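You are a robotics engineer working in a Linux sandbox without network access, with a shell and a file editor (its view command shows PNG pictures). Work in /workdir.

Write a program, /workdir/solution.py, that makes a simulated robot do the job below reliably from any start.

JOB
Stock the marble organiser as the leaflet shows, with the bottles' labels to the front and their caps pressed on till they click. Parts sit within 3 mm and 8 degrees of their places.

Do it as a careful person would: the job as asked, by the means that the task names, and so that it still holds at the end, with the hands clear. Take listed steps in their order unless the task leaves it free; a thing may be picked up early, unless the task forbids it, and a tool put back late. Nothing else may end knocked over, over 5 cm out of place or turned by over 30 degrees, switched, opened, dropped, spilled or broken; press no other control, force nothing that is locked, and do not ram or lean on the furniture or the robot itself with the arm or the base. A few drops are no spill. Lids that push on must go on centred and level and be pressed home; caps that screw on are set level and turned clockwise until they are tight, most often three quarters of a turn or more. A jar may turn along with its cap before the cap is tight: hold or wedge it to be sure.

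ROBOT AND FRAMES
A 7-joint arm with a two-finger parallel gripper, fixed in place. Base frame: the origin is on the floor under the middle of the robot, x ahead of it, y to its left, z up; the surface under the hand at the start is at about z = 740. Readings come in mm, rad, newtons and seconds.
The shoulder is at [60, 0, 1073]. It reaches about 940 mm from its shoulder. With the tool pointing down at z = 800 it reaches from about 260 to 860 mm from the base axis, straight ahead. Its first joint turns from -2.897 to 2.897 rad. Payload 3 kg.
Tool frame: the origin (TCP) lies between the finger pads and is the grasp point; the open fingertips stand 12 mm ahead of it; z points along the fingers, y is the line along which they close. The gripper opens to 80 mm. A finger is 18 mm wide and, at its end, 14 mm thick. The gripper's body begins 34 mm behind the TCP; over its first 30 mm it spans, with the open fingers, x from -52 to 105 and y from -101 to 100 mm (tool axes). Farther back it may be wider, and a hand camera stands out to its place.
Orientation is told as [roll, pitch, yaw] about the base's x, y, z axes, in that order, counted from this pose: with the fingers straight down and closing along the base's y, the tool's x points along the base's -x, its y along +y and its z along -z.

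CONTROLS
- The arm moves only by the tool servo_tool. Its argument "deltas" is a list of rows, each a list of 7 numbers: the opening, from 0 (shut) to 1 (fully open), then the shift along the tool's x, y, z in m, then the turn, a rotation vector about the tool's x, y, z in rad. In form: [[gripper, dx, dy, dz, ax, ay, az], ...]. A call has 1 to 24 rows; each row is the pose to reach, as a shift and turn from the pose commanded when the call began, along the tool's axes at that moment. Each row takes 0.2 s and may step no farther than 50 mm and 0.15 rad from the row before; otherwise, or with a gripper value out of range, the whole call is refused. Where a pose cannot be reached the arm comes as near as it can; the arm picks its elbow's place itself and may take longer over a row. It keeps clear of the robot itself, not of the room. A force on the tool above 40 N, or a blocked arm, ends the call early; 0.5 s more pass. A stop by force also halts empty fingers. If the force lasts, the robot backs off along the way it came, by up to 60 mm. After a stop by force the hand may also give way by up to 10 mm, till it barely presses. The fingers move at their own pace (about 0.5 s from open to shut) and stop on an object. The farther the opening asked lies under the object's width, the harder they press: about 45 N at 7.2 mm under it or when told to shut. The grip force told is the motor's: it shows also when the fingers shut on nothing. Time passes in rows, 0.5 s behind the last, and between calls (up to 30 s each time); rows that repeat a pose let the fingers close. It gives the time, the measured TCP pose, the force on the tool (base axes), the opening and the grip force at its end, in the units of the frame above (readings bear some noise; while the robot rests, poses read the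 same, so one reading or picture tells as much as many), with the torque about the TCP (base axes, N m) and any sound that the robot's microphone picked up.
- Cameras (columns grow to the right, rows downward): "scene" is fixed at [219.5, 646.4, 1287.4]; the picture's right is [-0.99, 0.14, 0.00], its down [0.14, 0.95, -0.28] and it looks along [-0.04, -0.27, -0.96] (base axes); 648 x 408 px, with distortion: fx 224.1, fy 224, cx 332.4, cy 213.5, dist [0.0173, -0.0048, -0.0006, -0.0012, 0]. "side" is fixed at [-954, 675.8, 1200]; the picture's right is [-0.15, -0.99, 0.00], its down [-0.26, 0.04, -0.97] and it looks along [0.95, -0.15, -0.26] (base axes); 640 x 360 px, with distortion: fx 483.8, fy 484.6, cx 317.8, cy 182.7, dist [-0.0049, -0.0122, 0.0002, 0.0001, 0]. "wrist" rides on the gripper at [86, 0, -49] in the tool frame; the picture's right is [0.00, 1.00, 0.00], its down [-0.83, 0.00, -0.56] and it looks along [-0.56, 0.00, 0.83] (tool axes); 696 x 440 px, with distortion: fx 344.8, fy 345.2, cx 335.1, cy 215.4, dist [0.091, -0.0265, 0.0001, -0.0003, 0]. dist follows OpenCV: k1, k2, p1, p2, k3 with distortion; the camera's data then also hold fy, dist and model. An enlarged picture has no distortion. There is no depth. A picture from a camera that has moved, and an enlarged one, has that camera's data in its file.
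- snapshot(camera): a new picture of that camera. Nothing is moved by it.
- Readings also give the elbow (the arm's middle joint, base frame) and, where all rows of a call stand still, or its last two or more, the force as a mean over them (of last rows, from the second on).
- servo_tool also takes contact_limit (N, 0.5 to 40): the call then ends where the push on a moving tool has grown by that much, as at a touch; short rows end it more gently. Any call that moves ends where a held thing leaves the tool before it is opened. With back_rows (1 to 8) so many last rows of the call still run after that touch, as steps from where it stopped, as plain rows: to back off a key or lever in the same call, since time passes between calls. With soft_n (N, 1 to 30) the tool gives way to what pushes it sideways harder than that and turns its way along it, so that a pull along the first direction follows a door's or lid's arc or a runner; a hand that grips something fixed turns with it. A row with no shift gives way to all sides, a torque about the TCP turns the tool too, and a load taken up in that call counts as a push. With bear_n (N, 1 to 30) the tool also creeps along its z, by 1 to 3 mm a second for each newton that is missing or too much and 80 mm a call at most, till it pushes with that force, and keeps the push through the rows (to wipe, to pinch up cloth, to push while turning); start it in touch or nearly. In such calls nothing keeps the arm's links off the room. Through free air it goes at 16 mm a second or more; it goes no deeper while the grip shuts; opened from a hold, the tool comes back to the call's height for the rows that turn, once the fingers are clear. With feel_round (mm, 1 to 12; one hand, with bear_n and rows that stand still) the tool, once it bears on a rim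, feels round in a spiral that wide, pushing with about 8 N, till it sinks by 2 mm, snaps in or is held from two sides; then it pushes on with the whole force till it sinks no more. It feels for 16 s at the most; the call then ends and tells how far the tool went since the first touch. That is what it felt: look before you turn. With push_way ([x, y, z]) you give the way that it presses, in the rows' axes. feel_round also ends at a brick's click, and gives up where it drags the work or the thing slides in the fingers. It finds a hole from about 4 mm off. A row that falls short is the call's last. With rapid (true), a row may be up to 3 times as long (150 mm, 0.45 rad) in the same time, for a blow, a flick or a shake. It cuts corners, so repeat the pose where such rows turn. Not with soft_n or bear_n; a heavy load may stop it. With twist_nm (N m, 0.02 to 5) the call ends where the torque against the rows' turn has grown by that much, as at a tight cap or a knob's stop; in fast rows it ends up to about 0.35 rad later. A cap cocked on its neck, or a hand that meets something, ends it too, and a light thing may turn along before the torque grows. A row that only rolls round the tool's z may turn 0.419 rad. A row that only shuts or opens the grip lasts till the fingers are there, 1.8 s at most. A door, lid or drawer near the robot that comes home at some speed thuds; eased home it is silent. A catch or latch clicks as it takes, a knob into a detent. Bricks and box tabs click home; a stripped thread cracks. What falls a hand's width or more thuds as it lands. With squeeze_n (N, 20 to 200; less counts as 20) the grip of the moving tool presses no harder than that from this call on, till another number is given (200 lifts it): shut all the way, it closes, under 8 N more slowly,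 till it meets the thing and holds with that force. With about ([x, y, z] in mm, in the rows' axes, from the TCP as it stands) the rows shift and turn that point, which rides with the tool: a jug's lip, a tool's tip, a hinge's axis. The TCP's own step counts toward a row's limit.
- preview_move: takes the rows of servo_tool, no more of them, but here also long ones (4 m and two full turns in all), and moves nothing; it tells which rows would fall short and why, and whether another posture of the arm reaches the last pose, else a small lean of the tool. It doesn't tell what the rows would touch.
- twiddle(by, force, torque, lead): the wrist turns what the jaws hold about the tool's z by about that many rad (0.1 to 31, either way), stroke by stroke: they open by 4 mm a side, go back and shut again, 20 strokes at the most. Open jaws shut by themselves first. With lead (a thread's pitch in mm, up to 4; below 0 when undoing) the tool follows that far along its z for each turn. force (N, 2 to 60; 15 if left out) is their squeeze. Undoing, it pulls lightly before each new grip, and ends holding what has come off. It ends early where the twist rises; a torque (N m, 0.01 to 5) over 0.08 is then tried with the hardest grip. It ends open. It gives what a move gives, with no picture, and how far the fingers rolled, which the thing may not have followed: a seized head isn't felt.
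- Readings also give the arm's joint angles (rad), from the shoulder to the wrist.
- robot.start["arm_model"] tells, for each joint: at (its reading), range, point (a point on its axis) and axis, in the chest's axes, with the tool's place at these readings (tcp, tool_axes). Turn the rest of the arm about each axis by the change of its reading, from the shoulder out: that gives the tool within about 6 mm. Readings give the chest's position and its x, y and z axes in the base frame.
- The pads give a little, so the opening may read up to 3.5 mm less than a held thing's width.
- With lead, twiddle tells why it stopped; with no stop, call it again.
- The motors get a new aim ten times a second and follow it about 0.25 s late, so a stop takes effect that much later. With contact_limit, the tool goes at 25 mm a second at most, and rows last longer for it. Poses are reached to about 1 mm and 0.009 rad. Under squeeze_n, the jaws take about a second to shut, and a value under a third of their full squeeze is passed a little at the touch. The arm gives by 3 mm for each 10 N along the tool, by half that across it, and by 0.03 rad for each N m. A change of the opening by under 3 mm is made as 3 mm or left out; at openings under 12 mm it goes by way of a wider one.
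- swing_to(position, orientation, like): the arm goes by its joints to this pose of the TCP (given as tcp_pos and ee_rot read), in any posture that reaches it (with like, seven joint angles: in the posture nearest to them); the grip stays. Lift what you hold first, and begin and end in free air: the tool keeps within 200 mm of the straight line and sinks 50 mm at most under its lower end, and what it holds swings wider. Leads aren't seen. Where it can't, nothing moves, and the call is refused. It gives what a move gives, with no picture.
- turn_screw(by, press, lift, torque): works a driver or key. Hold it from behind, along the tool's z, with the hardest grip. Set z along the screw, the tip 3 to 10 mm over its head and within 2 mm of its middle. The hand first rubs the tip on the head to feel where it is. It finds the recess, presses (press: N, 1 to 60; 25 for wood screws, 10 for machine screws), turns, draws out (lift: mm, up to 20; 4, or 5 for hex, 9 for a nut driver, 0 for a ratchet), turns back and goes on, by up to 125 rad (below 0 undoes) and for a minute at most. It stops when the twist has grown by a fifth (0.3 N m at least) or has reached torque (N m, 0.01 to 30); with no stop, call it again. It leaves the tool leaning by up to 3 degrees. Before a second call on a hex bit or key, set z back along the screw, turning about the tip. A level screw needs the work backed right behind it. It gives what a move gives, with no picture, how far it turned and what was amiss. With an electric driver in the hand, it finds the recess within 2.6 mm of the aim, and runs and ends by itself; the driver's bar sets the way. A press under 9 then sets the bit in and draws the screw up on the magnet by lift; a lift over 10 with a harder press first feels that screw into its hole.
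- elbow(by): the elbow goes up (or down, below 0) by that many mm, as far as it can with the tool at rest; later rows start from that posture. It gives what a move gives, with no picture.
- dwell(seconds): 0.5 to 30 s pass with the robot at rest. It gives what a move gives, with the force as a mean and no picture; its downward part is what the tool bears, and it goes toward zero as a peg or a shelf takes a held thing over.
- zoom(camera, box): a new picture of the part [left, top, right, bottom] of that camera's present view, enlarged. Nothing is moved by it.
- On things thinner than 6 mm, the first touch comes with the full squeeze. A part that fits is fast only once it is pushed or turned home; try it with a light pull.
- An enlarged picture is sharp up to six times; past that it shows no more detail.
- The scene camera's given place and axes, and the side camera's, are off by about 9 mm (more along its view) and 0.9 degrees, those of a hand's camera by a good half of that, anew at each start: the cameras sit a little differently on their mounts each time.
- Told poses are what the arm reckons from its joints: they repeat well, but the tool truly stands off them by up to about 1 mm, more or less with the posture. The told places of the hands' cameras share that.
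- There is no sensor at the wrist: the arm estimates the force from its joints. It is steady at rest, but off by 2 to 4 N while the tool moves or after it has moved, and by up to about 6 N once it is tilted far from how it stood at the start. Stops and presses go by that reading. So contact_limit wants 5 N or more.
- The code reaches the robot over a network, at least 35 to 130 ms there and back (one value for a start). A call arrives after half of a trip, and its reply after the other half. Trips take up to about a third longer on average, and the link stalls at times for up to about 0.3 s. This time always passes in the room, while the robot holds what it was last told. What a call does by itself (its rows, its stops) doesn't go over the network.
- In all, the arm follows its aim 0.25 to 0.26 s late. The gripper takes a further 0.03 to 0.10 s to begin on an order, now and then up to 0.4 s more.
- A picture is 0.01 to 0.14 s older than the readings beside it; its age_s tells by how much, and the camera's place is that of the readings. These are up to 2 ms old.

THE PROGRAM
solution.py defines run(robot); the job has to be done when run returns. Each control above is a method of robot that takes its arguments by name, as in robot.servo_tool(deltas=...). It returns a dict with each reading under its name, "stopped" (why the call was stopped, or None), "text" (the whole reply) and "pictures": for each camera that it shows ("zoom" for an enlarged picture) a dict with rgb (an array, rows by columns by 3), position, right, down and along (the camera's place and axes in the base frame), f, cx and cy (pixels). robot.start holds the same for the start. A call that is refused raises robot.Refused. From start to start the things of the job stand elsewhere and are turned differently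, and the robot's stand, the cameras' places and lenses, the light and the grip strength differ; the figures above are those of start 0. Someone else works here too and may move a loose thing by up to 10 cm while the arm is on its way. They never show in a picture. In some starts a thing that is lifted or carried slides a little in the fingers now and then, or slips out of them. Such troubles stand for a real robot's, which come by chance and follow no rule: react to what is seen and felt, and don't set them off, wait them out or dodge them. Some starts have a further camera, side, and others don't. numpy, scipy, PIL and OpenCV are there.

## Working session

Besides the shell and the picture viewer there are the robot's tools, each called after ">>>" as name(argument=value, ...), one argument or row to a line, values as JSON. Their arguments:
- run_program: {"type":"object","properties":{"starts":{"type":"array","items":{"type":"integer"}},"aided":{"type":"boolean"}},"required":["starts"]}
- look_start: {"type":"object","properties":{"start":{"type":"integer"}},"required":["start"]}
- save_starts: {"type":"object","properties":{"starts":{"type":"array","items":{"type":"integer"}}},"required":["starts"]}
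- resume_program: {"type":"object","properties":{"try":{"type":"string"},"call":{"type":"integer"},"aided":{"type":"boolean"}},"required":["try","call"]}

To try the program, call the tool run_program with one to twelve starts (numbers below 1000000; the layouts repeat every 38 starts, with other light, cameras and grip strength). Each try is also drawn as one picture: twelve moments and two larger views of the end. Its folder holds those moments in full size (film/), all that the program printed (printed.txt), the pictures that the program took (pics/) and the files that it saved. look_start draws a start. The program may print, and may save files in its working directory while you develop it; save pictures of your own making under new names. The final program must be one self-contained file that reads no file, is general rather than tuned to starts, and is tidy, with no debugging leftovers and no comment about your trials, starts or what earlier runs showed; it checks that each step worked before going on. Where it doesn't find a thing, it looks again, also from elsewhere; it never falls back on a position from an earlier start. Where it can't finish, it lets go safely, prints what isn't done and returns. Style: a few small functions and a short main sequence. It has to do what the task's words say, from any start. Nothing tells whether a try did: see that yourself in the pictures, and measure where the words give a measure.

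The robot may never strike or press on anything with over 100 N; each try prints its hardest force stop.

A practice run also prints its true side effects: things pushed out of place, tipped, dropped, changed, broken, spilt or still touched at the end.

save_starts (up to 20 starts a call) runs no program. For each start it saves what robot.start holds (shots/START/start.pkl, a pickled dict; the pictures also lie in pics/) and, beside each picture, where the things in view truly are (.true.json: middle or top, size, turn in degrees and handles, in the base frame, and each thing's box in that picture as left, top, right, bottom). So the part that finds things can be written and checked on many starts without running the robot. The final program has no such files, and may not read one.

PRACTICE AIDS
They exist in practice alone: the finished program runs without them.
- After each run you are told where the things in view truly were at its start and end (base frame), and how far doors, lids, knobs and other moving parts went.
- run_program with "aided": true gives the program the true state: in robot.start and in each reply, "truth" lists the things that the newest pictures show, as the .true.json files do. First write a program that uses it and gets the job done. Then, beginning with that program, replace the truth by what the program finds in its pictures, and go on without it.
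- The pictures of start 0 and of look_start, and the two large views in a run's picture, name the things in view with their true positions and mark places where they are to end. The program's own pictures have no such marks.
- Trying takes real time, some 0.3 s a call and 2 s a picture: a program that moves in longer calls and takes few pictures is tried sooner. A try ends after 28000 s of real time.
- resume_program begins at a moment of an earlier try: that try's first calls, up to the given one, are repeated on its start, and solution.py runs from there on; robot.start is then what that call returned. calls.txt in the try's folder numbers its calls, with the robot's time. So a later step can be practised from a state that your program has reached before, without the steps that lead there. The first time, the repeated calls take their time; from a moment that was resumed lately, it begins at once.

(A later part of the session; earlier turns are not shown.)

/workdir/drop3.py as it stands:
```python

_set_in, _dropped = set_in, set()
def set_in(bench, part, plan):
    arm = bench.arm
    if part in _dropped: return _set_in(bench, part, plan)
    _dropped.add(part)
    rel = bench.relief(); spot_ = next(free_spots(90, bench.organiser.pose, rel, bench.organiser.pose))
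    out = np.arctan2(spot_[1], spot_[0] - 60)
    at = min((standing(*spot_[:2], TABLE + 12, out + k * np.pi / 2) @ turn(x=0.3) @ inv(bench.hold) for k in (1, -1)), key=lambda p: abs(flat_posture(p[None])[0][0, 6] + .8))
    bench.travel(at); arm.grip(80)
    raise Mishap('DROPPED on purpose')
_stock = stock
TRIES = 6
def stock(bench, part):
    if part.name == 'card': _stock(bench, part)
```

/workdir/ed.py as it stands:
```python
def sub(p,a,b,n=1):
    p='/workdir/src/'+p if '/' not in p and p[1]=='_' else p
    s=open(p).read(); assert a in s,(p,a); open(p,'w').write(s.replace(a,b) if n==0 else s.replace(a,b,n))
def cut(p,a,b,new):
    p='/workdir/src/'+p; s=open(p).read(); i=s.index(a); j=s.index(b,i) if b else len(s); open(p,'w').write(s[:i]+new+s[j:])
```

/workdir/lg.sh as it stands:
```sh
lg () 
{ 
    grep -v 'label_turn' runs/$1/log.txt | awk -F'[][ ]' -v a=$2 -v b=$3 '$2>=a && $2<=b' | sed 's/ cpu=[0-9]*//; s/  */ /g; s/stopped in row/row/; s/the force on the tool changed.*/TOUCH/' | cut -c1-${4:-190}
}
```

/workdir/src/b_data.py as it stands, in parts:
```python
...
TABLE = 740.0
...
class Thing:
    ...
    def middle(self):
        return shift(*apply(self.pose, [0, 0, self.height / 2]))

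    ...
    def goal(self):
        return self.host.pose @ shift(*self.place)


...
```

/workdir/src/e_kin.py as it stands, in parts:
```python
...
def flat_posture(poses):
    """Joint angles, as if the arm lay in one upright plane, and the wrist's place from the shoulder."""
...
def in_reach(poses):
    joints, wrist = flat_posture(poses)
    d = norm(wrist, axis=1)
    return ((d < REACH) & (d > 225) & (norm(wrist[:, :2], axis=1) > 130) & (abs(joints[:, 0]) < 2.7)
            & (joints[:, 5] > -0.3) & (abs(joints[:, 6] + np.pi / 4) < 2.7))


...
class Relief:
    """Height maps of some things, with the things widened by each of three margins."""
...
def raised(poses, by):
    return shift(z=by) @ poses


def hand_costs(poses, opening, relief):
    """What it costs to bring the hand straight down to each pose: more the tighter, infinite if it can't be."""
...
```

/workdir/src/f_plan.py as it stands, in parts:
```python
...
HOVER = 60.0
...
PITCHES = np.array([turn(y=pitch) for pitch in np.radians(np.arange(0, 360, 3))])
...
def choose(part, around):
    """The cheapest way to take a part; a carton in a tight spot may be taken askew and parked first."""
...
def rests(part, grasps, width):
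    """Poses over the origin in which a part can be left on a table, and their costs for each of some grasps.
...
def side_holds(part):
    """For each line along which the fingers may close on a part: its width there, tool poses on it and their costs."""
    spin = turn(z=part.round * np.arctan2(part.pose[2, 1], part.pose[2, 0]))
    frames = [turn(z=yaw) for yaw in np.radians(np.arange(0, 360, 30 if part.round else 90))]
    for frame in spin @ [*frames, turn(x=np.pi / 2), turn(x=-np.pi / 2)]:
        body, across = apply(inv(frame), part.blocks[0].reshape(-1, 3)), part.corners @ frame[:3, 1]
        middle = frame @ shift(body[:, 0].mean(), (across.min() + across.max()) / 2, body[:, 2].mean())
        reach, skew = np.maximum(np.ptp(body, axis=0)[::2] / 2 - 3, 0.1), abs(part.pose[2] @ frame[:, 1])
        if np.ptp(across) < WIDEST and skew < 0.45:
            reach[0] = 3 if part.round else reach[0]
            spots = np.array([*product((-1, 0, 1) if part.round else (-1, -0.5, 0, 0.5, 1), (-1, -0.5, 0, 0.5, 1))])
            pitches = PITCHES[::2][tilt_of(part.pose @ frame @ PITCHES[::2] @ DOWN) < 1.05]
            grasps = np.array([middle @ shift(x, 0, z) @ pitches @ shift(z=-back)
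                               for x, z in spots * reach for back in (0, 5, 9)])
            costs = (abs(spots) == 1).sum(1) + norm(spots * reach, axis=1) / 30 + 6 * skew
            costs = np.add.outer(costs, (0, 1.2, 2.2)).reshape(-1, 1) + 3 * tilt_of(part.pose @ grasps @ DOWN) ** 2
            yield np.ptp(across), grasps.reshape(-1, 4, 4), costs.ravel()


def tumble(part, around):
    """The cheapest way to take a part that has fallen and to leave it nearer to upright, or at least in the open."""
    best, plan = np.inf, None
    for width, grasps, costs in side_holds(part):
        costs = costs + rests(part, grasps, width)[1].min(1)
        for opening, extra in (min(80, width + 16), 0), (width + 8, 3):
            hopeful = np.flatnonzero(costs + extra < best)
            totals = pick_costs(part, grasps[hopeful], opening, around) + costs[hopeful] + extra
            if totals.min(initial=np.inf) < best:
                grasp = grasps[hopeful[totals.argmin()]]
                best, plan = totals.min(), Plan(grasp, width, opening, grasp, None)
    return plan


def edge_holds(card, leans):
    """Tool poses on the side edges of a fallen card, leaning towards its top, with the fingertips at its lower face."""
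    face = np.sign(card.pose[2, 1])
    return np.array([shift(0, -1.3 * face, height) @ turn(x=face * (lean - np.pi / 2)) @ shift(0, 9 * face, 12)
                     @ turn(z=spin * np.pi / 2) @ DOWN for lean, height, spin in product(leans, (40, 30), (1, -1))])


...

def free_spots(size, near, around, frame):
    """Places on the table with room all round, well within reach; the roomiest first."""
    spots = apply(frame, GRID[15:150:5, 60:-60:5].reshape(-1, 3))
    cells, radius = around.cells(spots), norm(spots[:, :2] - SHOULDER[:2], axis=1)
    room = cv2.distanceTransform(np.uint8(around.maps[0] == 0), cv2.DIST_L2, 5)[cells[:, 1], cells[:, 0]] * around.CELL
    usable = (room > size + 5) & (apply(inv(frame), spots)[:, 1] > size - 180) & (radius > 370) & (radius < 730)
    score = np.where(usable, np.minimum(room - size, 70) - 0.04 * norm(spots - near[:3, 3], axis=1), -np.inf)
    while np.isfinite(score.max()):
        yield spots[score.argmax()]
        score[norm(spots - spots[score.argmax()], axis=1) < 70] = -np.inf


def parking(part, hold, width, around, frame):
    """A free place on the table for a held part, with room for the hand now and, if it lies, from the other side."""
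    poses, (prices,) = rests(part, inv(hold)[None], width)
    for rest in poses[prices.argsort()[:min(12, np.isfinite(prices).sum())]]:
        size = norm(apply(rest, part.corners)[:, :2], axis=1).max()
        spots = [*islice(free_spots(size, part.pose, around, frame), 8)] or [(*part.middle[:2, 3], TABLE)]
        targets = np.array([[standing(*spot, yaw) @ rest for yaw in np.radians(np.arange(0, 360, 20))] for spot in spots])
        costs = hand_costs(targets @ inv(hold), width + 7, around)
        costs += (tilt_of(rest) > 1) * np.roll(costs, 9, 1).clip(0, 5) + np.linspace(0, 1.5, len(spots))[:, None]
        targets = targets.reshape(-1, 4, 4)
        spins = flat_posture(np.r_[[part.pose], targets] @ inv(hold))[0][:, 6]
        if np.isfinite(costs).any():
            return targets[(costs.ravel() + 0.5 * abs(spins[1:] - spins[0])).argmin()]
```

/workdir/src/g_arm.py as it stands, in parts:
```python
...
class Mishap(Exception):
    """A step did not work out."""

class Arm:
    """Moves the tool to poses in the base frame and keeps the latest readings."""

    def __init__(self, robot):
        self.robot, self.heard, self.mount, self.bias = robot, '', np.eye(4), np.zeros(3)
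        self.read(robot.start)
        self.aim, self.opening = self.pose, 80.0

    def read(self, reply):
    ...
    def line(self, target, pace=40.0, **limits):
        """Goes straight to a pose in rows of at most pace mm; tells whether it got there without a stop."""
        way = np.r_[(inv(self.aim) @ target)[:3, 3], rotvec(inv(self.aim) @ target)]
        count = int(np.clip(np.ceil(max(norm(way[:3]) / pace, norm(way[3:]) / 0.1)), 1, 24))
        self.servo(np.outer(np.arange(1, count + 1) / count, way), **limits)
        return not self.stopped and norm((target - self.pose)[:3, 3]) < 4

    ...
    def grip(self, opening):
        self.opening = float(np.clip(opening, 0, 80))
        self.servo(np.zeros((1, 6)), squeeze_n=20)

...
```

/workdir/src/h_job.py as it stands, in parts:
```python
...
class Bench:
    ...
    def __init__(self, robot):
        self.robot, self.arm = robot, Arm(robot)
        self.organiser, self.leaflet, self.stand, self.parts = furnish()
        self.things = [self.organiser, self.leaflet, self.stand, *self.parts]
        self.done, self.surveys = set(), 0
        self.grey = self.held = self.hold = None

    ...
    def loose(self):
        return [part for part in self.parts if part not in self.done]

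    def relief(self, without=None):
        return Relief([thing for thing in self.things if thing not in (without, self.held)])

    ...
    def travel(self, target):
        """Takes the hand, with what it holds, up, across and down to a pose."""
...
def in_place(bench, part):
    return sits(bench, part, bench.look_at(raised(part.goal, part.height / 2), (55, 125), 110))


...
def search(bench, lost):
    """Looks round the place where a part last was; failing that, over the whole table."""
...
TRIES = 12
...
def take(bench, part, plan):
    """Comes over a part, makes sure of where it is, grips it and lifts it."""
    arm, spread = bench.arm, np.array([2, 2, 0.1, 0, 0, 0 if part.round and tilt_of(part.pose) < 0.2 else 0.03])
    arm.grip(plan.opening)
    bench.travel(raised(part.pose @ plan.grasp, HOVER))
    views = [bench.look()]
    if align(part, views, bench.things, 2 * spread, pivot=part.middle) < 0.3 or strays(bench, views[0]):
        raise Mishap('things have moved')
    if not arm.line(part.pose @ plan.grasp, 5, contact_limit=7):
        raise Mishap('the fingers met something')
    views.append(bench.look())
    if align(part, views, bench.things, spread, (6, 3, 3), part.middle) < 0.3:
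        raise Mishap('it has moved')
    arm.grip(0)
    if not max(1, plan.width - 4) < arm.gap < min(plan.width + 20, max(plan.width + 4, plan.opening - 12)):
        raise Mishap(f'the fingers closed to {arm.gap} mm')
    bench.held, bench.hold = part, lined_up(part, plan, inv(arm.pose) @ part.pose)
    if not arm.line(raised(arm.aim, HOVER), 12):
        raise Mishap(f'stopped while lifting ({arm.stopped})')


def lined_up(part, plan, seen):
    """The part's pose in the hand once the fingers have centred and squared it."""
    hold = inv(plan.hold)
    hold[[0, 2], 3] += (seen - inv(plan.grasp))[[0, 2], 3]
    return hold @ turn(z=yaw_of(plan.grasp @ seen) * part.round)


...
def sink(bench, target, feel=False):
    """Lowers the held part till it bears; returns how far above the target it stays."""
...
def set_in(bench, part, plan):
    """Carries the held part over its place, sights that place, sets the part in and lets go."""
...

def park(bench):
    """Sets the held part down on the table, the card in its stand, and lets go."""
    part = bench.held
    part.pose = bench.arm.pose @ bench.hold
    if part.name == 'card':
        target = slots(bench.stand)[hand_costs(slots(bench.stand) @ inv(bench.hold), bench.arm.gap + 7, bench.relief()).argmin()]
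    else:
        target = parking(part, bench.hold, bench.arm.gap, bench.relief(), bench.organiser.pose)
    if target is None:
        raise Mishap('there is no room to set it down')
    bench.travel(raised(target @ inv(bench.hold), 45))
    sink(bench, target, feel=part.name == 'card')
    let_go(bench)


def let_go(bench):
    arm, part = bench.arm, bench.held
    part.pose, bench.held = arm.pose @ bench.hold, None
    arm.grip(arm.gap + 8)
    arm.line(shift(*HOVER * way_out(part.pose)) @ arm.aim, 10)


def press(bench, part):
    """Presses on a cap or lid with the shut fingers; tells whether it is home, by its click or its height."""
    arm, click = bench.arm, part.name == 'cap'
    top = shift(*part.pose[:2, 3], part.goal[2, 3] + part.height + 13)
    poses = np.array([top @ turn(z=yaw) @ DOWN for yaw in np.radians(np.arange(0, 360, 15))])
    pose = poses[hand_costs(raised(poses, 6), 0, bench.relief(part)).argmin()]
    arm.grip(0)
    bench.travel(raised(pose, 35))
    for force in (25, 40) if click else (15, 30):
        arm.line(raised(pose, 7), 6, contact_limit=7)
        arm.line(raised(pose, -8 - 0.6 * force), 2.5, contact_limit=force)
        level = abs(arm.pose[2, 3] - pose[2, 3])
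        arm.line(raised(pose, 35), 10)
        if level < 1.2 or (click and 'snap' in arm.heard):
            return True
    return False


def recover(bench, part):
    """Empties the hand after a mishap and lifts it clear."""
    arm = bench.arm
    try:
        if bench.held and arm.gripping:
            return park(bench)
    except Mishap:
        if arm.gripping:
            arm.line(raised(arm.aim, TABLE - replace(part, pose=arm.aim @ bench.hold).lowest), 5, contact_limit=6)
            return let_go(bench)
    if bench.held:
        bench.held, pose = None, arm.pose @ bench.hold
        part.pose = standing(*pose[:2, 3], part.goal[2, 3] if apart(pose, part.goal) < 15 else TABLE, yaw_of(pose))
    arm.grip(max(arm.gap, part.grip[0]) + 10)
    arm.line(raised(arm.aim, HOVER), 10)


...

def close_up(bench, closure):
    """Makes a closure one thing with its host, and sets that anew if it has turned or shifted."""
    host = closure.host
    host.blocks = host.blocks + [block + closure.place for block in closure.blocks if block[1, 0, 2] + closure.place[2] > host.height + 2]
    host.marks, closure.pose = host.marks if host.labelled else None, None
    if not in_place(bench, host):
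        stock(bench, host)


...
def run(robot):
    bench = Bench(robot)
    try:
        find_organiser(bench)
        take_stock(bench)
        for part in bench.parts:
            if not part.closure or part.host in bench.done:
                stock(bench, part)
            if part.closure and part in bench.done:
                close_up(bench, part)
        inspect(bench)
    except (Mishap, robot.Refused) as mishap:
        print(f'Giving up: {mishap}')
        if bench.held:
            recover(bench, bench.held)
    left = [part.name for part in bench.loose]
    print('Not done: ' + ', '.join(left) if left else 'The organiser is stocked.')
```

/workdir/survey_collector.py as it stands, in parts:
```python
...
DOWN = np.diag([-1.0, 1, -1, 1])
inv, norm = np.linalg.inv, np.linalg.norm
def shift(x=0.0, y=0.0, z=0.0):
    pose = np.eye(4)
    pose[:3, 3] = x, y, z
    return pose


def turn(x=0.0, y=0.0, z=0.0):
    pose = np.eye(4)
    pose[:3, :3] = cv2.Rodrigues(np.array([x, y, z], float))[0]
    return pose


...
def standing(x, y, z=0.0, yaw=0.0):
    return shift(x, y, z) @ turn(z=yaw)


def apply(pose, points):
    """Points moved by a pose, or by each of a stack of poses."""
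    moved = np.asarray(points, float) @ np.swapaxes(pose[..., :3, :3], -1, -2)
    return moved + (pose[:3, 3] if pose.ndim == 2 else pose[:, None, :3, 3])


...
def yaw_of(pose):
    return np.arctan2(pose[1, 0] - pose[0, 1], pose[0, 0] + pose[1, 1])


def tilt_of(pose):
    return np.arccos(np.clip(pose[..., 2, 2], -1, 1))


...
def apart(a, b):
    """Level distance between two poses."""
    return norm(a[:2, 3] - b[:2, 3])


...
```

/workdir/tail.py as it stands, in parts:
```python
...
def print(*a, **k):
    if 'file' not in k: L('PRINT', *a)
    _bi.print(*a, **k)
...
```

```bash
cd /workdir && . ./lg.sh; lg 022_start12 42 230 185 | grep -v 'snapshot' | awk '/find ->|TAKE|PARK|SINK|RECOVER|PRINT|align|gap [0-7]/' | head -90
```

```text
[42 t=94] servo 4 [773.7 32.2 910.4] [ 0.2 0. 45.2] F [-0.2 1. -0.7] gap 3.1 17.0 
[43 t=98] servo 18 [696.1 398.5 910.5] [ 7.7 3.4 98.5] F [-0.3 0.2 -0.7] gap 3.1 17.0 
[44 t=102] servo 18 [412.3 651.2 910.7] [ 17. 0. 151.6] F [ 1.8 -0.4 -0.7] gap 3.1 16.7 
[45 t=104] servo 6 [412.3 651.1 795.7] [ 17. -0.1 151.6] F [ 1.2 0.6 -0.5] gap 3.1 17.2 
[46 t=105] PRINT card: DROPPED on purpose
[46 t=105] RECOVER card
[64 t=140] find -> card mid [416.4 660.1 741.2] tilt 89 low -1 TRUE off [-0.6 0.1 0.2] tilt 90
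[64 t=140] TAKE card
[67 t=148] align#10 card n=1 s=0.74 d=[ 0.2 0.3 -0.2] rv[-0. -0. -0.] -> [403. 636.1 740.7] rv[ 28.4 110.2 111.1]
[69 t=151] align#11 card n=2 s=0.76 d=[-0.2 0.1 -0. ] rv[ 0. 0. -0.1] -> [402.7 636.3 740.7] rv[ 28.5 110.2 111. ]
[70 t=152] servo 1 {'squeeze_n': 20} [417.6 663.1 752.3] [-0.1 -0.3 60.8] F [-1.2 -0.7 3.5] gap 63.0 18.6 
[71 t=154] servo 6 [418.1 662.8 811.3] [-0.3 -0.3 60.8] F [-0.6 -0.3 0.1] gap 63.0 18.4 
[71 t=154] PARK
[72 t=157] servo 9 [418. 663.3 985.4] [-0.3 -0.3 60.8] F [-1.1 0.2 -1.6] gap 63.0 18.6 
[73 t=162] servo 23 [695.9 348.7 882.8] [-43.5 -40.5 11.2] F [-1.3 1.9 -1. ] gap 63.0 18.6 
[74 t=167] servo 22 [766.7 40.4 985.3] [-154.4 -90. 109.4] F [2. 1.8 0.2] gap 63.0 18.8 
[75 t=168] servo 9 [767.3 41.1 903.9] [-30.3 -89.1 -15.3] F [2.4 0.7 2.2] gap 63.0 19.0 
[75 t=168] PRINT card: stopped on the way (None)
[75 t=168] RECOVER card
[75 t=168] PARK
[76 t=170] servo 3 [766.5 41.6 960.2] [-24.3 -89.4 -21.3] F [ 4.2 -2.3 -0.4] gap 63.0 18.6 
[77 t=170] servo 1 [766.2 40.4 960.4] [ 21.3 -90. -66.3] F [ 4.1 -1.2 -0.6] gap 63.0 18.8 
[78 t=172] servo 8 [766.6 40.8 909.3] [ -9.8 -89.6 -35.3] F [ 1.7 -0.2 -0.9] gap 63.0 18.6 
[79 t=173] servo 24 {'contact_limit': 6} [767.3 42.6 893.4] [ -9.5 -88.8 -36.5] F [ 2.3 -1. 2.3] gap 63.0 18.9 
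[80 t=174] servo 1 {'squeeze_n': 20} [767.3 42.6 893.4] [-10.1 -88.8 -35.9] F [ 2.2 -0.7 2.3] gap 71.1 0.1 HEARD thud
[81 t=176] servo 6 [767.5 41.6 954. ] [ -9.8 -88.8 -36.2] F [ 2.5 -0.7 -1.8] gap 71.1 0.1 
[100 t=211] find -> card mid [802. 9.3 751.5] tilt 106 low -0 TRUE off [ 0. 0.3 -0.5] tilt 106
[100 t=211] TAKE card
[103 t=217] align#12 card n=1 s=0.15 d=[ 2.3 -0.3 -0.1] rv[0. 0. 6.6] -> [788.2 30.4 759.2] rv[100.4 38. 22.7]
[103 t=217] PRINT card: things have moved
[103 t=217] RECOVER card
[121 t=259] find -> card mid [813.8 -55.5 741.3] tilt 90 low -0 TRUE off [-0.2 0.5 0.3] tilt 90
[121 t=259] TAKE card
[124 t=266] align#13 card n=1 s=0.72 d=[ 0.1 -0.1 -0.1] rv[-0. 0. 0.1] -> [795.4 -34.9 741.2] rv[ -39. 102.9 -102.7]
[126 t=269] align#14 card n=2 s=0.84 d=[ 0.1 -0.1 -0.1] rv[-0. -0. -0.1] -> [795.5 -34.9 741. ] rv[ -38.9 103. -102.7]
[127 t=270] servo 1 {'squeeze_n': 20} [815.8 -58.1 752.2] [ 0.1 0.1 -48. ] F [ 0.6 -1.6 2.3] gap 63.0 19.1 
[128 t=272] servo 5 [816. -57.8 812.5] [ 0.3 0.2 -48. ] F [ 0.1 -0.1 -1.6] gap 63.0 18.9 
[128 t=272] PARK
[129 t=277] servo 20 [788.7 47.1 921.7] [37.2 -8.7 35.6] F [ 0.1 -0.6 -4.4] gap 63.0 18.5 
[130 t=281] servo 20 [ 751.7 32.1 1073.2] [ 14.6 -59.6 97.8] F [-0.5 -0.2 -0.6] gap 14.3 0.1 STOP row 14: the held thing left the tool; the commanded pose is now the measured one HEARD 
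[130 t=281] PRINT card: stopped on the way (row 14: the held thing left the tool; the commanded pose is now the measured one)
[130 t=281] RECOVER card
[131 t=282] servo 1 {'squeeze_n': 20} [ 751.7 32. 1073.6] [ 14.6 -59.6 97.9] F [-0.6 -0.2 -0.8] gap 24.1 0.1 
[132 t=284] servo 6 [ 750.2 32.5 1112.8] [ 14.6 -59.6 97.8] F [ 0.6 -0.5 -1.1] gap 24.1 0.1 
[149 t=330] find -> card LOST
[173 t=383] align#15 shampoo bottle n=12 s=0.88 d=[-0.1 0. 0. ] rv[0. 0. 1.7] -> [285. 567.8 740. ] rv[ 0. 0. -33.3]
[173 t=383] align#16 conditioner bottle n=12 s=0.88 d=[ 0. -0. 0.] rv[0. 0. 1.8] -> [243.8 497.3 740. ] rv[ -0. -0. -115.2]
[173 t=383] align#17 bath gel bottle n=12 s=0.93 d=[-0. -0. 0.] rv[ 0. 0. -3.6] -> [152. 614.3 740. ] rv[ 0. 0. -48.6]
[173 t=383] align#18 lotion bottle n=12 s=0.88 d=[0. 0. 0.] rv[ 0. 0. -0.9] -> [249.7 614.4 740. ] rv[ 0. 0. 22.1]
[181 t=417] find -> card mid [675.8 -20.3 741.2] tilt 90 low -1 TRUE off [-0.2 -0.3 0.2] tilt 90
[181 t=417] TAKE card
[184 t=425] align#19 card n=1 s=0.76 d=[ 0.3 0.4 -0.2] rv[ 0. 0. -0.1] -> [649.3 -27.7 740.9] rv[60.5 80.8 81. ]
[185 t=428] servo 13 {'contact_limit': 7} [669.5 -22. 752.3] [-0.1 -0.2 16.2] F [ 0.9 -1.7 1. ] gap 79.8 0.0 
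[186 t=428] align#20 card n=2 s=0.83 d=[-0.1 0.1 -0. ] rv[-0. 0. 0.] -> [649.2 -27.6 740.9] rv[60.5 80.8 81. ]
[187 t=430] servo 1 {'squeeze_n': 20} [669.7 -21.8 752.2] [ 0. -0.2 16.1] F [ 2. -2.4 2.8] gap 63.0 16.8 
[188 t=432] servo 6 [668.9 -22. 811.1] [ 0. -0.1 16.1] F [-3.8 1.5 0. ] gap 63.0 16.8 
[188 t=432] PARK
[189 t=434] servo 10 [ 668.7 -22. 1010.4] [ 0. -0.1 16.1] F [-1.9 0.1 -1.6] gap 63.0 16.6 
[190 t=438] servo 14 [699.1 -66.8 895.3] [-39.4 -26.2 -19.4] F [-2.5 -0.5 0.8] gap 63.0 16.1 
[191 t=442] servo 14 [ 766.5 39.5 1010.3] [-41.7 -89.9 -3.4] F [1.5 1.3 0.9] gap 63.0 16.5 
[192 t=444] servo 10 [766.5 41.4 901.9] [-31.1 -89.4 -14.5] F [ 0.2 -1. 2.3] gap 63.0 16.3 
[192 t=444] PRINT card: stopped on the way (None)
[192 t=444] RECOVER card
[192 t=444] PARK
[193 t=446] servo 3 [767.5 41.2 960.3] [-30.1 -89.3 -15.6] F [ 3.4 1.2 -1.5] gap 63.0 16.0 
[194 t=447] servo 1 [767.5 39.8 960.1] [-38.1 -90. -7. ] F [ 2.6 1.5 -1.3] gap 63.0 16.3 
[195 t=448] servo 8 [767.4 41.6 896.9] [ -5.1 -88.9 -40.7] F [ 1.8 -0.5 2.7] gap 63.0 16.8 
[196 t=449] servo 24 {'contact_limit': 6} [768.5 41.4 892.3] [ -3.7 -88.7 -42.6] F [2.2 0.3 1. ] gap 63.0 16.3 STOP row 4: the arm was blocked (forearm on something outside); the comman
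[197 t=450] servo 1 {'squeeze_n': 20} [768.6 41.6 892.6] [ 2.2 -88.9 -48.4] F [2.1 0.2 1.1] gap 71.1 0.0 HEARD thud
[198 t=452] servo 6 [769.4 40.6 950.7] [ -3. -88.7 -43.2] F [ 1.7 -0.4 -0.7] gap 71.1 0.0 
[217 t=498] find -> card mid [722.1 -44.7 741.2] tilt 90 low -1 TRUE off [0.1 0.3 0.2] tilt 90
[217 t=498] PRINT card: there is no room to grip it
[217 t=498] RECOVER card
[225 t=513] PRINT Not done: shampoo bottle, conditioner bottle, bath gel bottle, lotion bottle, cap, cap, cap, cap, glass, glass, dental kit, comb, shower cap, sewing kit, card, cotton 
[225 t=513] PRINT calls 225 sim 513.0 cpu 93
```

```bash
cd /workdir && python3 - <<'E'
from ed import *
cut('f_plan.py','def edge_holds(','def free_spots(','')
cut('f_plan.py','            pitches = PITCHES[::2][tilt_of','def tumble(','''            pitches = PITCHES[::2][tilt_of(part.pose @ frame @ PITCHES[::2] @ DOWN) < 1.05]
            depths = [pitches @ shift(z=-back) for back in (0, 5, 9)]
            if part.name == 'card':    # lying flat, it is reached only by the lowest corners of the fingertips
                sides = np.clip(90 * (part.pose @ frame @ pitches)[:, 2, 0], -9, 9)
                depths.append(pitches @ [shift(side, 0, -13.5) for side in sides])
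            grasps = np.array([middle @ shift(x, 0, z) @ depth for x, z in spots * reach for depth in depths])
            costs = (abs(spots) == 1).sum(1) + norm(spots * reach, axis=1) / 30 + 6 * skew
            costs = np.add.outer(costs, 1.1 * np.arange(len(depths))).reshape(-1, 1)
            yield np.ptp(across), grasps.reshape(-1, 4, 4), (costs + 3 * tilt_of(part.pose @ grasps @ DOWN) ** 2).ravel()


''')
sub('f_plan.py',"grasp = grasps[hopeful[totals.argmin()]]","grasp = grasps[hopeful[totals.argmin()]] @ shift(z=2.5 * (part.name == 'card'))")
cut('f_plan.py','def parking(',None,'''def parking(part, hold, width, around, frame):
    """A free place on the table for a held part, with room for the hand now and, if it lies, to stand it up later."""
    poses, (prices,) = rests(part, inv(hold)[None], width)
    for rest in poses[prices.argsort()[:min(12, np.isfinite(prices).sum())]]:
        size = norm(apply(rest, part.corners)[:, :2], axis=1).max()
        spots = [*islice(free_spots(size, part.pose, around, frame), 8)] or [(*part.middle[:2, 3], TABLE)]
        places = np.array([standing(*spot, yaw) for spot in spots for yaw in np.radians(np.arange(0, 360, 20))])
        costs = hand_costs(places @ rest @ inv(hold), width + 7, around) + np.linspace(0, 1.5, len(places))
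        if tilt_of(rest) > 1:
            leaning = standing(0, 0, 25, np.arctan2(rest[1, 2], rest[0, 2])) @ turn(y=0.7)
            later = np.array([places @ leaning @ turn(z=spin) @ DOWN for spin in (0, np.pi)])
            costs += hand_costs(later, width + 16, around).clip(0, 4).sum(0)
        spins = flat_posture(np.r_[[part.pose], places @ rest] @ inv(hold))[0][:, 6]
        if np.isfinite(costs).any():
            return places[(costs + 0.5 * abs(spins[1:] - spins[0])).argmin()] @ rest
''')
cut('h_job.py','def park(bench','def let_go(','''def park(bench):
    """Sets the held part down in the open, else where it came from, and lets go."""
    part = bench.held
    part.pose = bench.arm.pose @ bench.hold
    target = parking(part, bench.hold, bench.arm.gap, bench.relief(), bench.organiser.pose)
    target = bench.source if target is None else target
    bench.travel(raised(target @ inv(bench.hold), 45))
    sink(bench, target)
    let_go(bench)


''')
sub('h_job.py',"""    bench.held, bench.hold = part, lined_up(part, plan, inv(arm.pose) @ part.pose)
""","""    bench.held, bench.hold = part, lined_up(part, plan, inv(arm.pose) @ part.pose)
    bench.source = arm.pose @ bench.hold
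""")
sub('h_job.py',"self.grey = self.held = self.hold = None","self.grey = self.held = self.hold = self.source = None")
sub('h_job.py',"self.done, self.surveys = set(), 0","self.done, self.given_up, self.surveys = set(), set(), 0")
sub('h_job.py',"""    pose = poses[hand_costs(raised(poses, 6), 0, bench.relief(part)).argmin()]
""","""    costs = hand_costs(raised(poses, 6), 0, bench.relief(part))
    if not np.isfinite(costs).any():
        raise Mishap('there is no room to press it')
    pose = poses[costs.argmin()]
""")
cut('h_job.py','def recover(','def close_up(','''def recover(bench):
    """Empties the hand after a mishap and lifts it clear."""
    arm, part = bench.arm, bench.held
    try:
        if part and arm.gripping:
            return park(bench)
    except Mishap:
        if arm.gripping:
            arm.line(raised(arm.aim, TABLE - replace(part, pose=arm.aim @ bench.hold).lowest), 5, contact_limit=6)
            return let_go(bench)
    if part:
        bench.held, pose = None, arm.pose @ bench.hold
        part.pose = standing(*pose[:2, 3], part.goal[2, 3] if apart(pose, part.goal) < 15 else TABLE, yaw_of(pose))
    if arm.gripping or part:
        arm.grip(max(arm.gap, part.grip[0] if part else 0) + 10)
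    arm.line(raised(arm.aim, HOVER), 10)


def make_room(bench, part):
    """Parks the loose neighbour that is most in the way of a part."""
    def cramps(other):
        return other.middle[2, 3] - TABLE + 150 - apart(other.middle, part.middle)

    for other in sorted((o for o in bench.loose if o is not part and o.pose is not None), key=cramps, reverse=True)[:3]:
        plan = cramps(other) > 0 and other.name != 'card' and tumble(other, bench.relief(other))
        if plan:
            take(bench, other, plan)
            park(bench)
            return search(bench, other)
    raise Impasse('there is no room to grip it')


def transfer(bench, part):
    """Takes a part to its place or does what has to come first; tells whether it is in its place."""
    if part.pose is None or not in_reach((raised(part.middle, 20) @ DOWN)[None] @ turn(z=0)).any() and False:
        raise Impasse('it is not to be seen')
    around = bench.relief(part)
    plan = (choose(part, around) if tilt_of(part.pose) < 0.5 else None) or tumble(part, around)
    if plan is None:
        return make_room(bench, part)
    bench.arm.heard = ''
    take(bench, part, plan)
    if plan.target is None:
        return park(bench)
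    set_in(bench, part, plan)
    return (not part.closure or press(bench, part)) and in_place(bench, part)


def stock(bench, part):
    """Brings one part to its place, looking for it anew after each try that falls short."""
    bench.done.discard(part)
    impasses = 0
    for attempt in range(TRIES):
        try:
            if attempt or part.pose is None:
                search(bench, part)
            if transfer(bench, part):
                return bench.done.add(part)
        except Mishap as mishap:
            print(f'{part.name}: {mishap}')
            recover(bench)
            impasses += isinstance(mishap, Impasse)
        if impasses == 3:
            break
    bench.given_up.add(part)


''')
sub('h_job.py'," or not in_reach((raised(part.middle, 20) @ DOWN)[None] @ turn(z=0)).any() and False","")
sub('h_job.py',"recover(bench, bench.held)","recover(bench)")
sub('h_job.py',"return [part for part in self.parts if part not in self.done]","return [part for part in self.parts if part not in self.done | self.given_up]")
sub('h_job.py',"left = [part.name for part in bench.loose]","left = [part.name for part in bench.parts if part not in bench.done]")
sub('g_arm.py','''class Arm:''','''class Impasse(Mishap):
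    """There is nothing that could be tried."""


class Arm:''')
sub('drop3.py',"next(free_spots(90,","next(free_spots(55,")
sub('drop3.py',"out + k * np.pi / 2)","out + k * np.pi / 2 + int(bench.organiser.pose[0, 3]) % 3)")
sub('drop3.py',"TRIES = 6","TRIES = 8")
E
sed -i 's/^for _f in (.take.,/for _f in ("make_room", "take",/' tail.py
cat t30.py; ./build.sh
```

```text
exec(open('dev.py').read().replace("'abcde'","'abcdef'"))
OO=pickle.load(open('org2.pkl','rb'))
def settle(part,pose,c):
    H=lambda p: (lambda z:apply(p,[0,0,part.centre])[2]-z)(replace(part,pose=p).lowest)
    p=pose
    for d in (.002,-.002):
        while H(turn(*c*d)@p)<H(p)-1e-4: p=turn(*c*d)@p
    q=replace(part,pose=p)
    return shift(*(replace(part,pose=pose).middle[:2,3]-q.middle[:2,3]),TABLE-q.lowest)@p
rng=np.random.default_rng(int(sys.argv[1]))
for n in range(int(sys.argv[2])):
    i=rng.integers(38); k=rng.choice(eval(sys.argv[3]))
    org,leaf,stand,parts=furnish(); known=[org,leaf,stand]+parts; t0=time.time()
    x,y,a=OO[i]; org.pose=standing(x,y,740,a); T=true_things(i)
    for j,t in T.items(): parts[j].pose=t.pose
    if parts[k].pose is None: parts[k].pose=parts[4].pose
    stand.pose=raised(parts[14].pose,-4)
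    for p in parts[:k]: p.pose=p.goal
    part=parts[k]; start=part.pose; rel=Relief([t for t in known if t is not part])
    rest={0:turn(y=np.pi/2),1:turn(x=np.pi/2),2:turn(x=np.pi)}[rng.choice(3,p=[.1,.8,.1] if not part.round else [.5,0,.5] if part.closure else [1,0,0] if part.labelled else [.8,0,.2])]
    if k==17: rest=turn(y=np.radians(142))
    if k in (0,1,2,3,4,5,6,7,8,9,15,16,18): rest=rest@turn(z=rng.uniform(0,6))
    for _ in range(200):
        u=rng.uniform(0,.8); c=start[:2,3]*(1-u)+part.goal[:2,3]*u+rng.normal(0,25,2); part.pose=standing(*c,0,rng.uniform(0,6.3))@rest; part.pose=raised(part.pose,TABLE-part.lowest)
        cells=rel.cells(apply(part.pose,skin(part.blocks))); h=rel.maps[0][cells[:,1],cells[:,0]]
        if h.max()==0: break
        if h.max()<759 and h.min()>750: part.pose=raised(part.pose,18); break
    out=[f"L{i} {part.name} t{np.degrees(tilt_of(part.pose)):.0f} z{part.lowest-740:.0f} r{norm(part.middle[:2,3]-[60,0]):.0f}:"]
    for it in range(7):
        if tilt_of(part.pose)<.1: break
        p=tumble(part,rel)
        if p is None: out.append('NOPLAN'); break
        tgt=parking(part,inv(p.hold),p.width,rel,org.pose)
        if tgt is None: out.append('NOPARK'); break
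        out.append(f"[{np.degrees(tilt_of(part.pose@p.grasp@DOWN)):.0f}>{np.degrees(tilt_of(tgt@p.grasp@DOWN)):.0f} t{np.degrees(tilt_of(tgt)):.0f}]")
        part.pose=settle(part,tgt,(tgt@p.grasp)[:3,1])
    else: out.append('LOOP')
    print(*out,f'{time.time()-t0:.0f}s',flush=True)
1523 solution.py
```

```bash
cd /workdir && python3 - <<'E'
from ed import *
cut('h_job.py','def make_room(','def transfer(','''def make_room(bench, part):
    """Parks a loose neighbour that keeps the hand from a part."""
    near = sorted((other for other in bench.loose if other is not part and other.pose is not None),
                  key=lambda other: apart(other.middle, part.middle) - 2 * other.middle[2, 3])
    for count, other in enumerate(near[:4], 1):
        plan = tumble(part, bench.relief(part, *near[:count])) and tumble(other, bench.relief(other))
        if plan:
            take(bench, other, plan)
            park(bench)
            return search(bench, other)
    raise Impasse('there is no room to grip it')


''')
sub('h_job.py',"""    def relief(self, without=None):
        return Relief([thing for thing in self.things if thing not in (without, self.held)])""","""    def relief(self, *without):
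        return Relief([thing for thing in self.things if thing not in (*without, self.held)])""")
E
(python3 t30.py 1 14 "[14]" > v/o1.txt 2>&1 & python3 t30.py 2 22 "[0,2,5,8,9,10,11,12,13,15,16,17,18]" > v/o2.txt 2>&1; wait); cat v/o1.txt v/o2.txt
```

```text
L17 card t180 z0 r632: [54>36 t90] [54>33 t3] 3s
L19 card t90 z0 r499: [30>60 t0] 1s
L31 card t90 z0 r579: [12>9 t90] [30>60 t0] 3s
L20 card t90 z0 r651: [30>60 t0] 1s
L8 card t90 z0 r635: [0>6 t84] [48>42 t0] 3s
L22 card t90 z0 r596: [24>66 t0] 1s
L37 card t90 z0 r604: [6>3 t90] [30>60 t0] 3s
L36 card t90 z0 r579: [42>48 t0] 2s
L2 card t90 z0 r551: [0>3 t90] [0>6 t90] [30>60 t0] 5s
L25 card t90 z0 r625: [0>6 t84] [30>60 t0] 3s
L21 card t90 z0 r552: [30>60 t0] 1s
L13 card t90 z0 r656: [30>60 t0] 1s
L5 card t90 z0 r591: [6>0 t84] [30>60 t0] 3s
L30 card t90 z0 r679: [0>6 t90] [30>60 t0] 3s
L31 glass t90 z0 r644: [12>63 t15] 1s
L9 bath gel bottle t90 z0 r516: [6>6 t90] [48>36 t6] 2s
L36 cap t180 z0 r534: [30>30 t120] [48>24 t18] 4s
L29 shower cap t90 z0 r424: [24>60 t6] 1s
L22 dental kit t90 z0 r597: [36>54 t90] [60>27 t3] 2s
L4 cotton pad jar t90 z18 r494: [36>54 t0] 1s
L23 sewing kit t90 z0 r433: [42>36 t12] 1s
L37 shower cap t90 z0 r400: [12>63 t15] 1s
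L23 shampoo bottle t90 z0 r659: [30>39 t21] 1s
L19 dental kit t90 z0 r662: [36>54 t90] [60>27 t3] 2s
L18 cap t90 z0 r561: [18>24 t48] 1s
L24 glass t90 z0 r630: [24>66 t0] 1s
L32 cotton pad jar t90 z18 r368: [12>60 t18] 1s
L31 sewing kit t90 z18 r462: [6>6 t90] [24>57 t9] 3s
L10 cap t90 z18 r463: [0>3 t90] [48>24 t18] 2s
L20 bamboo lid t142 z0 r532: [28>51 t63] 1s
L24 shampoo bottle t90 z0 r470: [6>6 t90] [42>30 t18] 2s
L35 bath salts jar t90 z0 r491: [30>60 t0] 1s
L32 glass t90 z0 r685: [24>66 t0] 1s
L4 shampoo bottle t90 z0 r410: [18>54 t18] 1s
L8 comb t90 z0 r745: [24>66 t90] [60>30 t0] 2s
L24 sewing kit t90 z18 r326: [0>0 t90] [24>57 t9] 2s
```

```bash
cd /workdir && ls && wc -l src/*.py && cat build.sh
```

```text
__pycache__
build.sh
col1.py
col2.py
dev.py
drop1.py
drop2.py
drop3.py
ed.py
ev.py
ev2.py
geo.py
hand.pkl
hand.py
lg.sh
lib0.py
mont.py
org0.py
org1.pkl
org1.py
org2.pkl
org2.py
pics
r26.sh
r36.sh
rec.py
recal.pkl
runs
shots
solution.py
src
src_bak1
start0
survey_collector.py
t1.py
t10.py
t11.py
t12.py
t13.py
t14.py
t15.py
t16.py
t17.py
t18.py
t19.py
t2.py
t20.py
t21.py
t22.py
t23.py
t24.py
t25.py
t26.py
t27.py
t28.py
t29.py
t3.py
t30.py
t31.py
t32.py
t33.py
t34.py
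t35.py
t36.py
t37.py
t38.py
t39.py
t4.py
t5.py
t6.py
t6b.py
t7.py
t8.py
t9.py
tail.py
tile.py
truth.py
v
   15 src/a_head.py
  140 src/b_data.py
   58 src/c_geom.py
  305 src/d_see.py
  138 src/e_kin.py
  114 src/e_lost.py
  153 src/f_plan.py
   81 src/g_arm.py
  414 src/h_job.py
 1418 total
#!/bin/bash
cd /workdir
if [ "$1" = final ]; then cat src/*.py > solution.py; else cat src/*.py tail.py > solution.py; fi
python3 -m py_compile solution.py && wc -l solution.py
```

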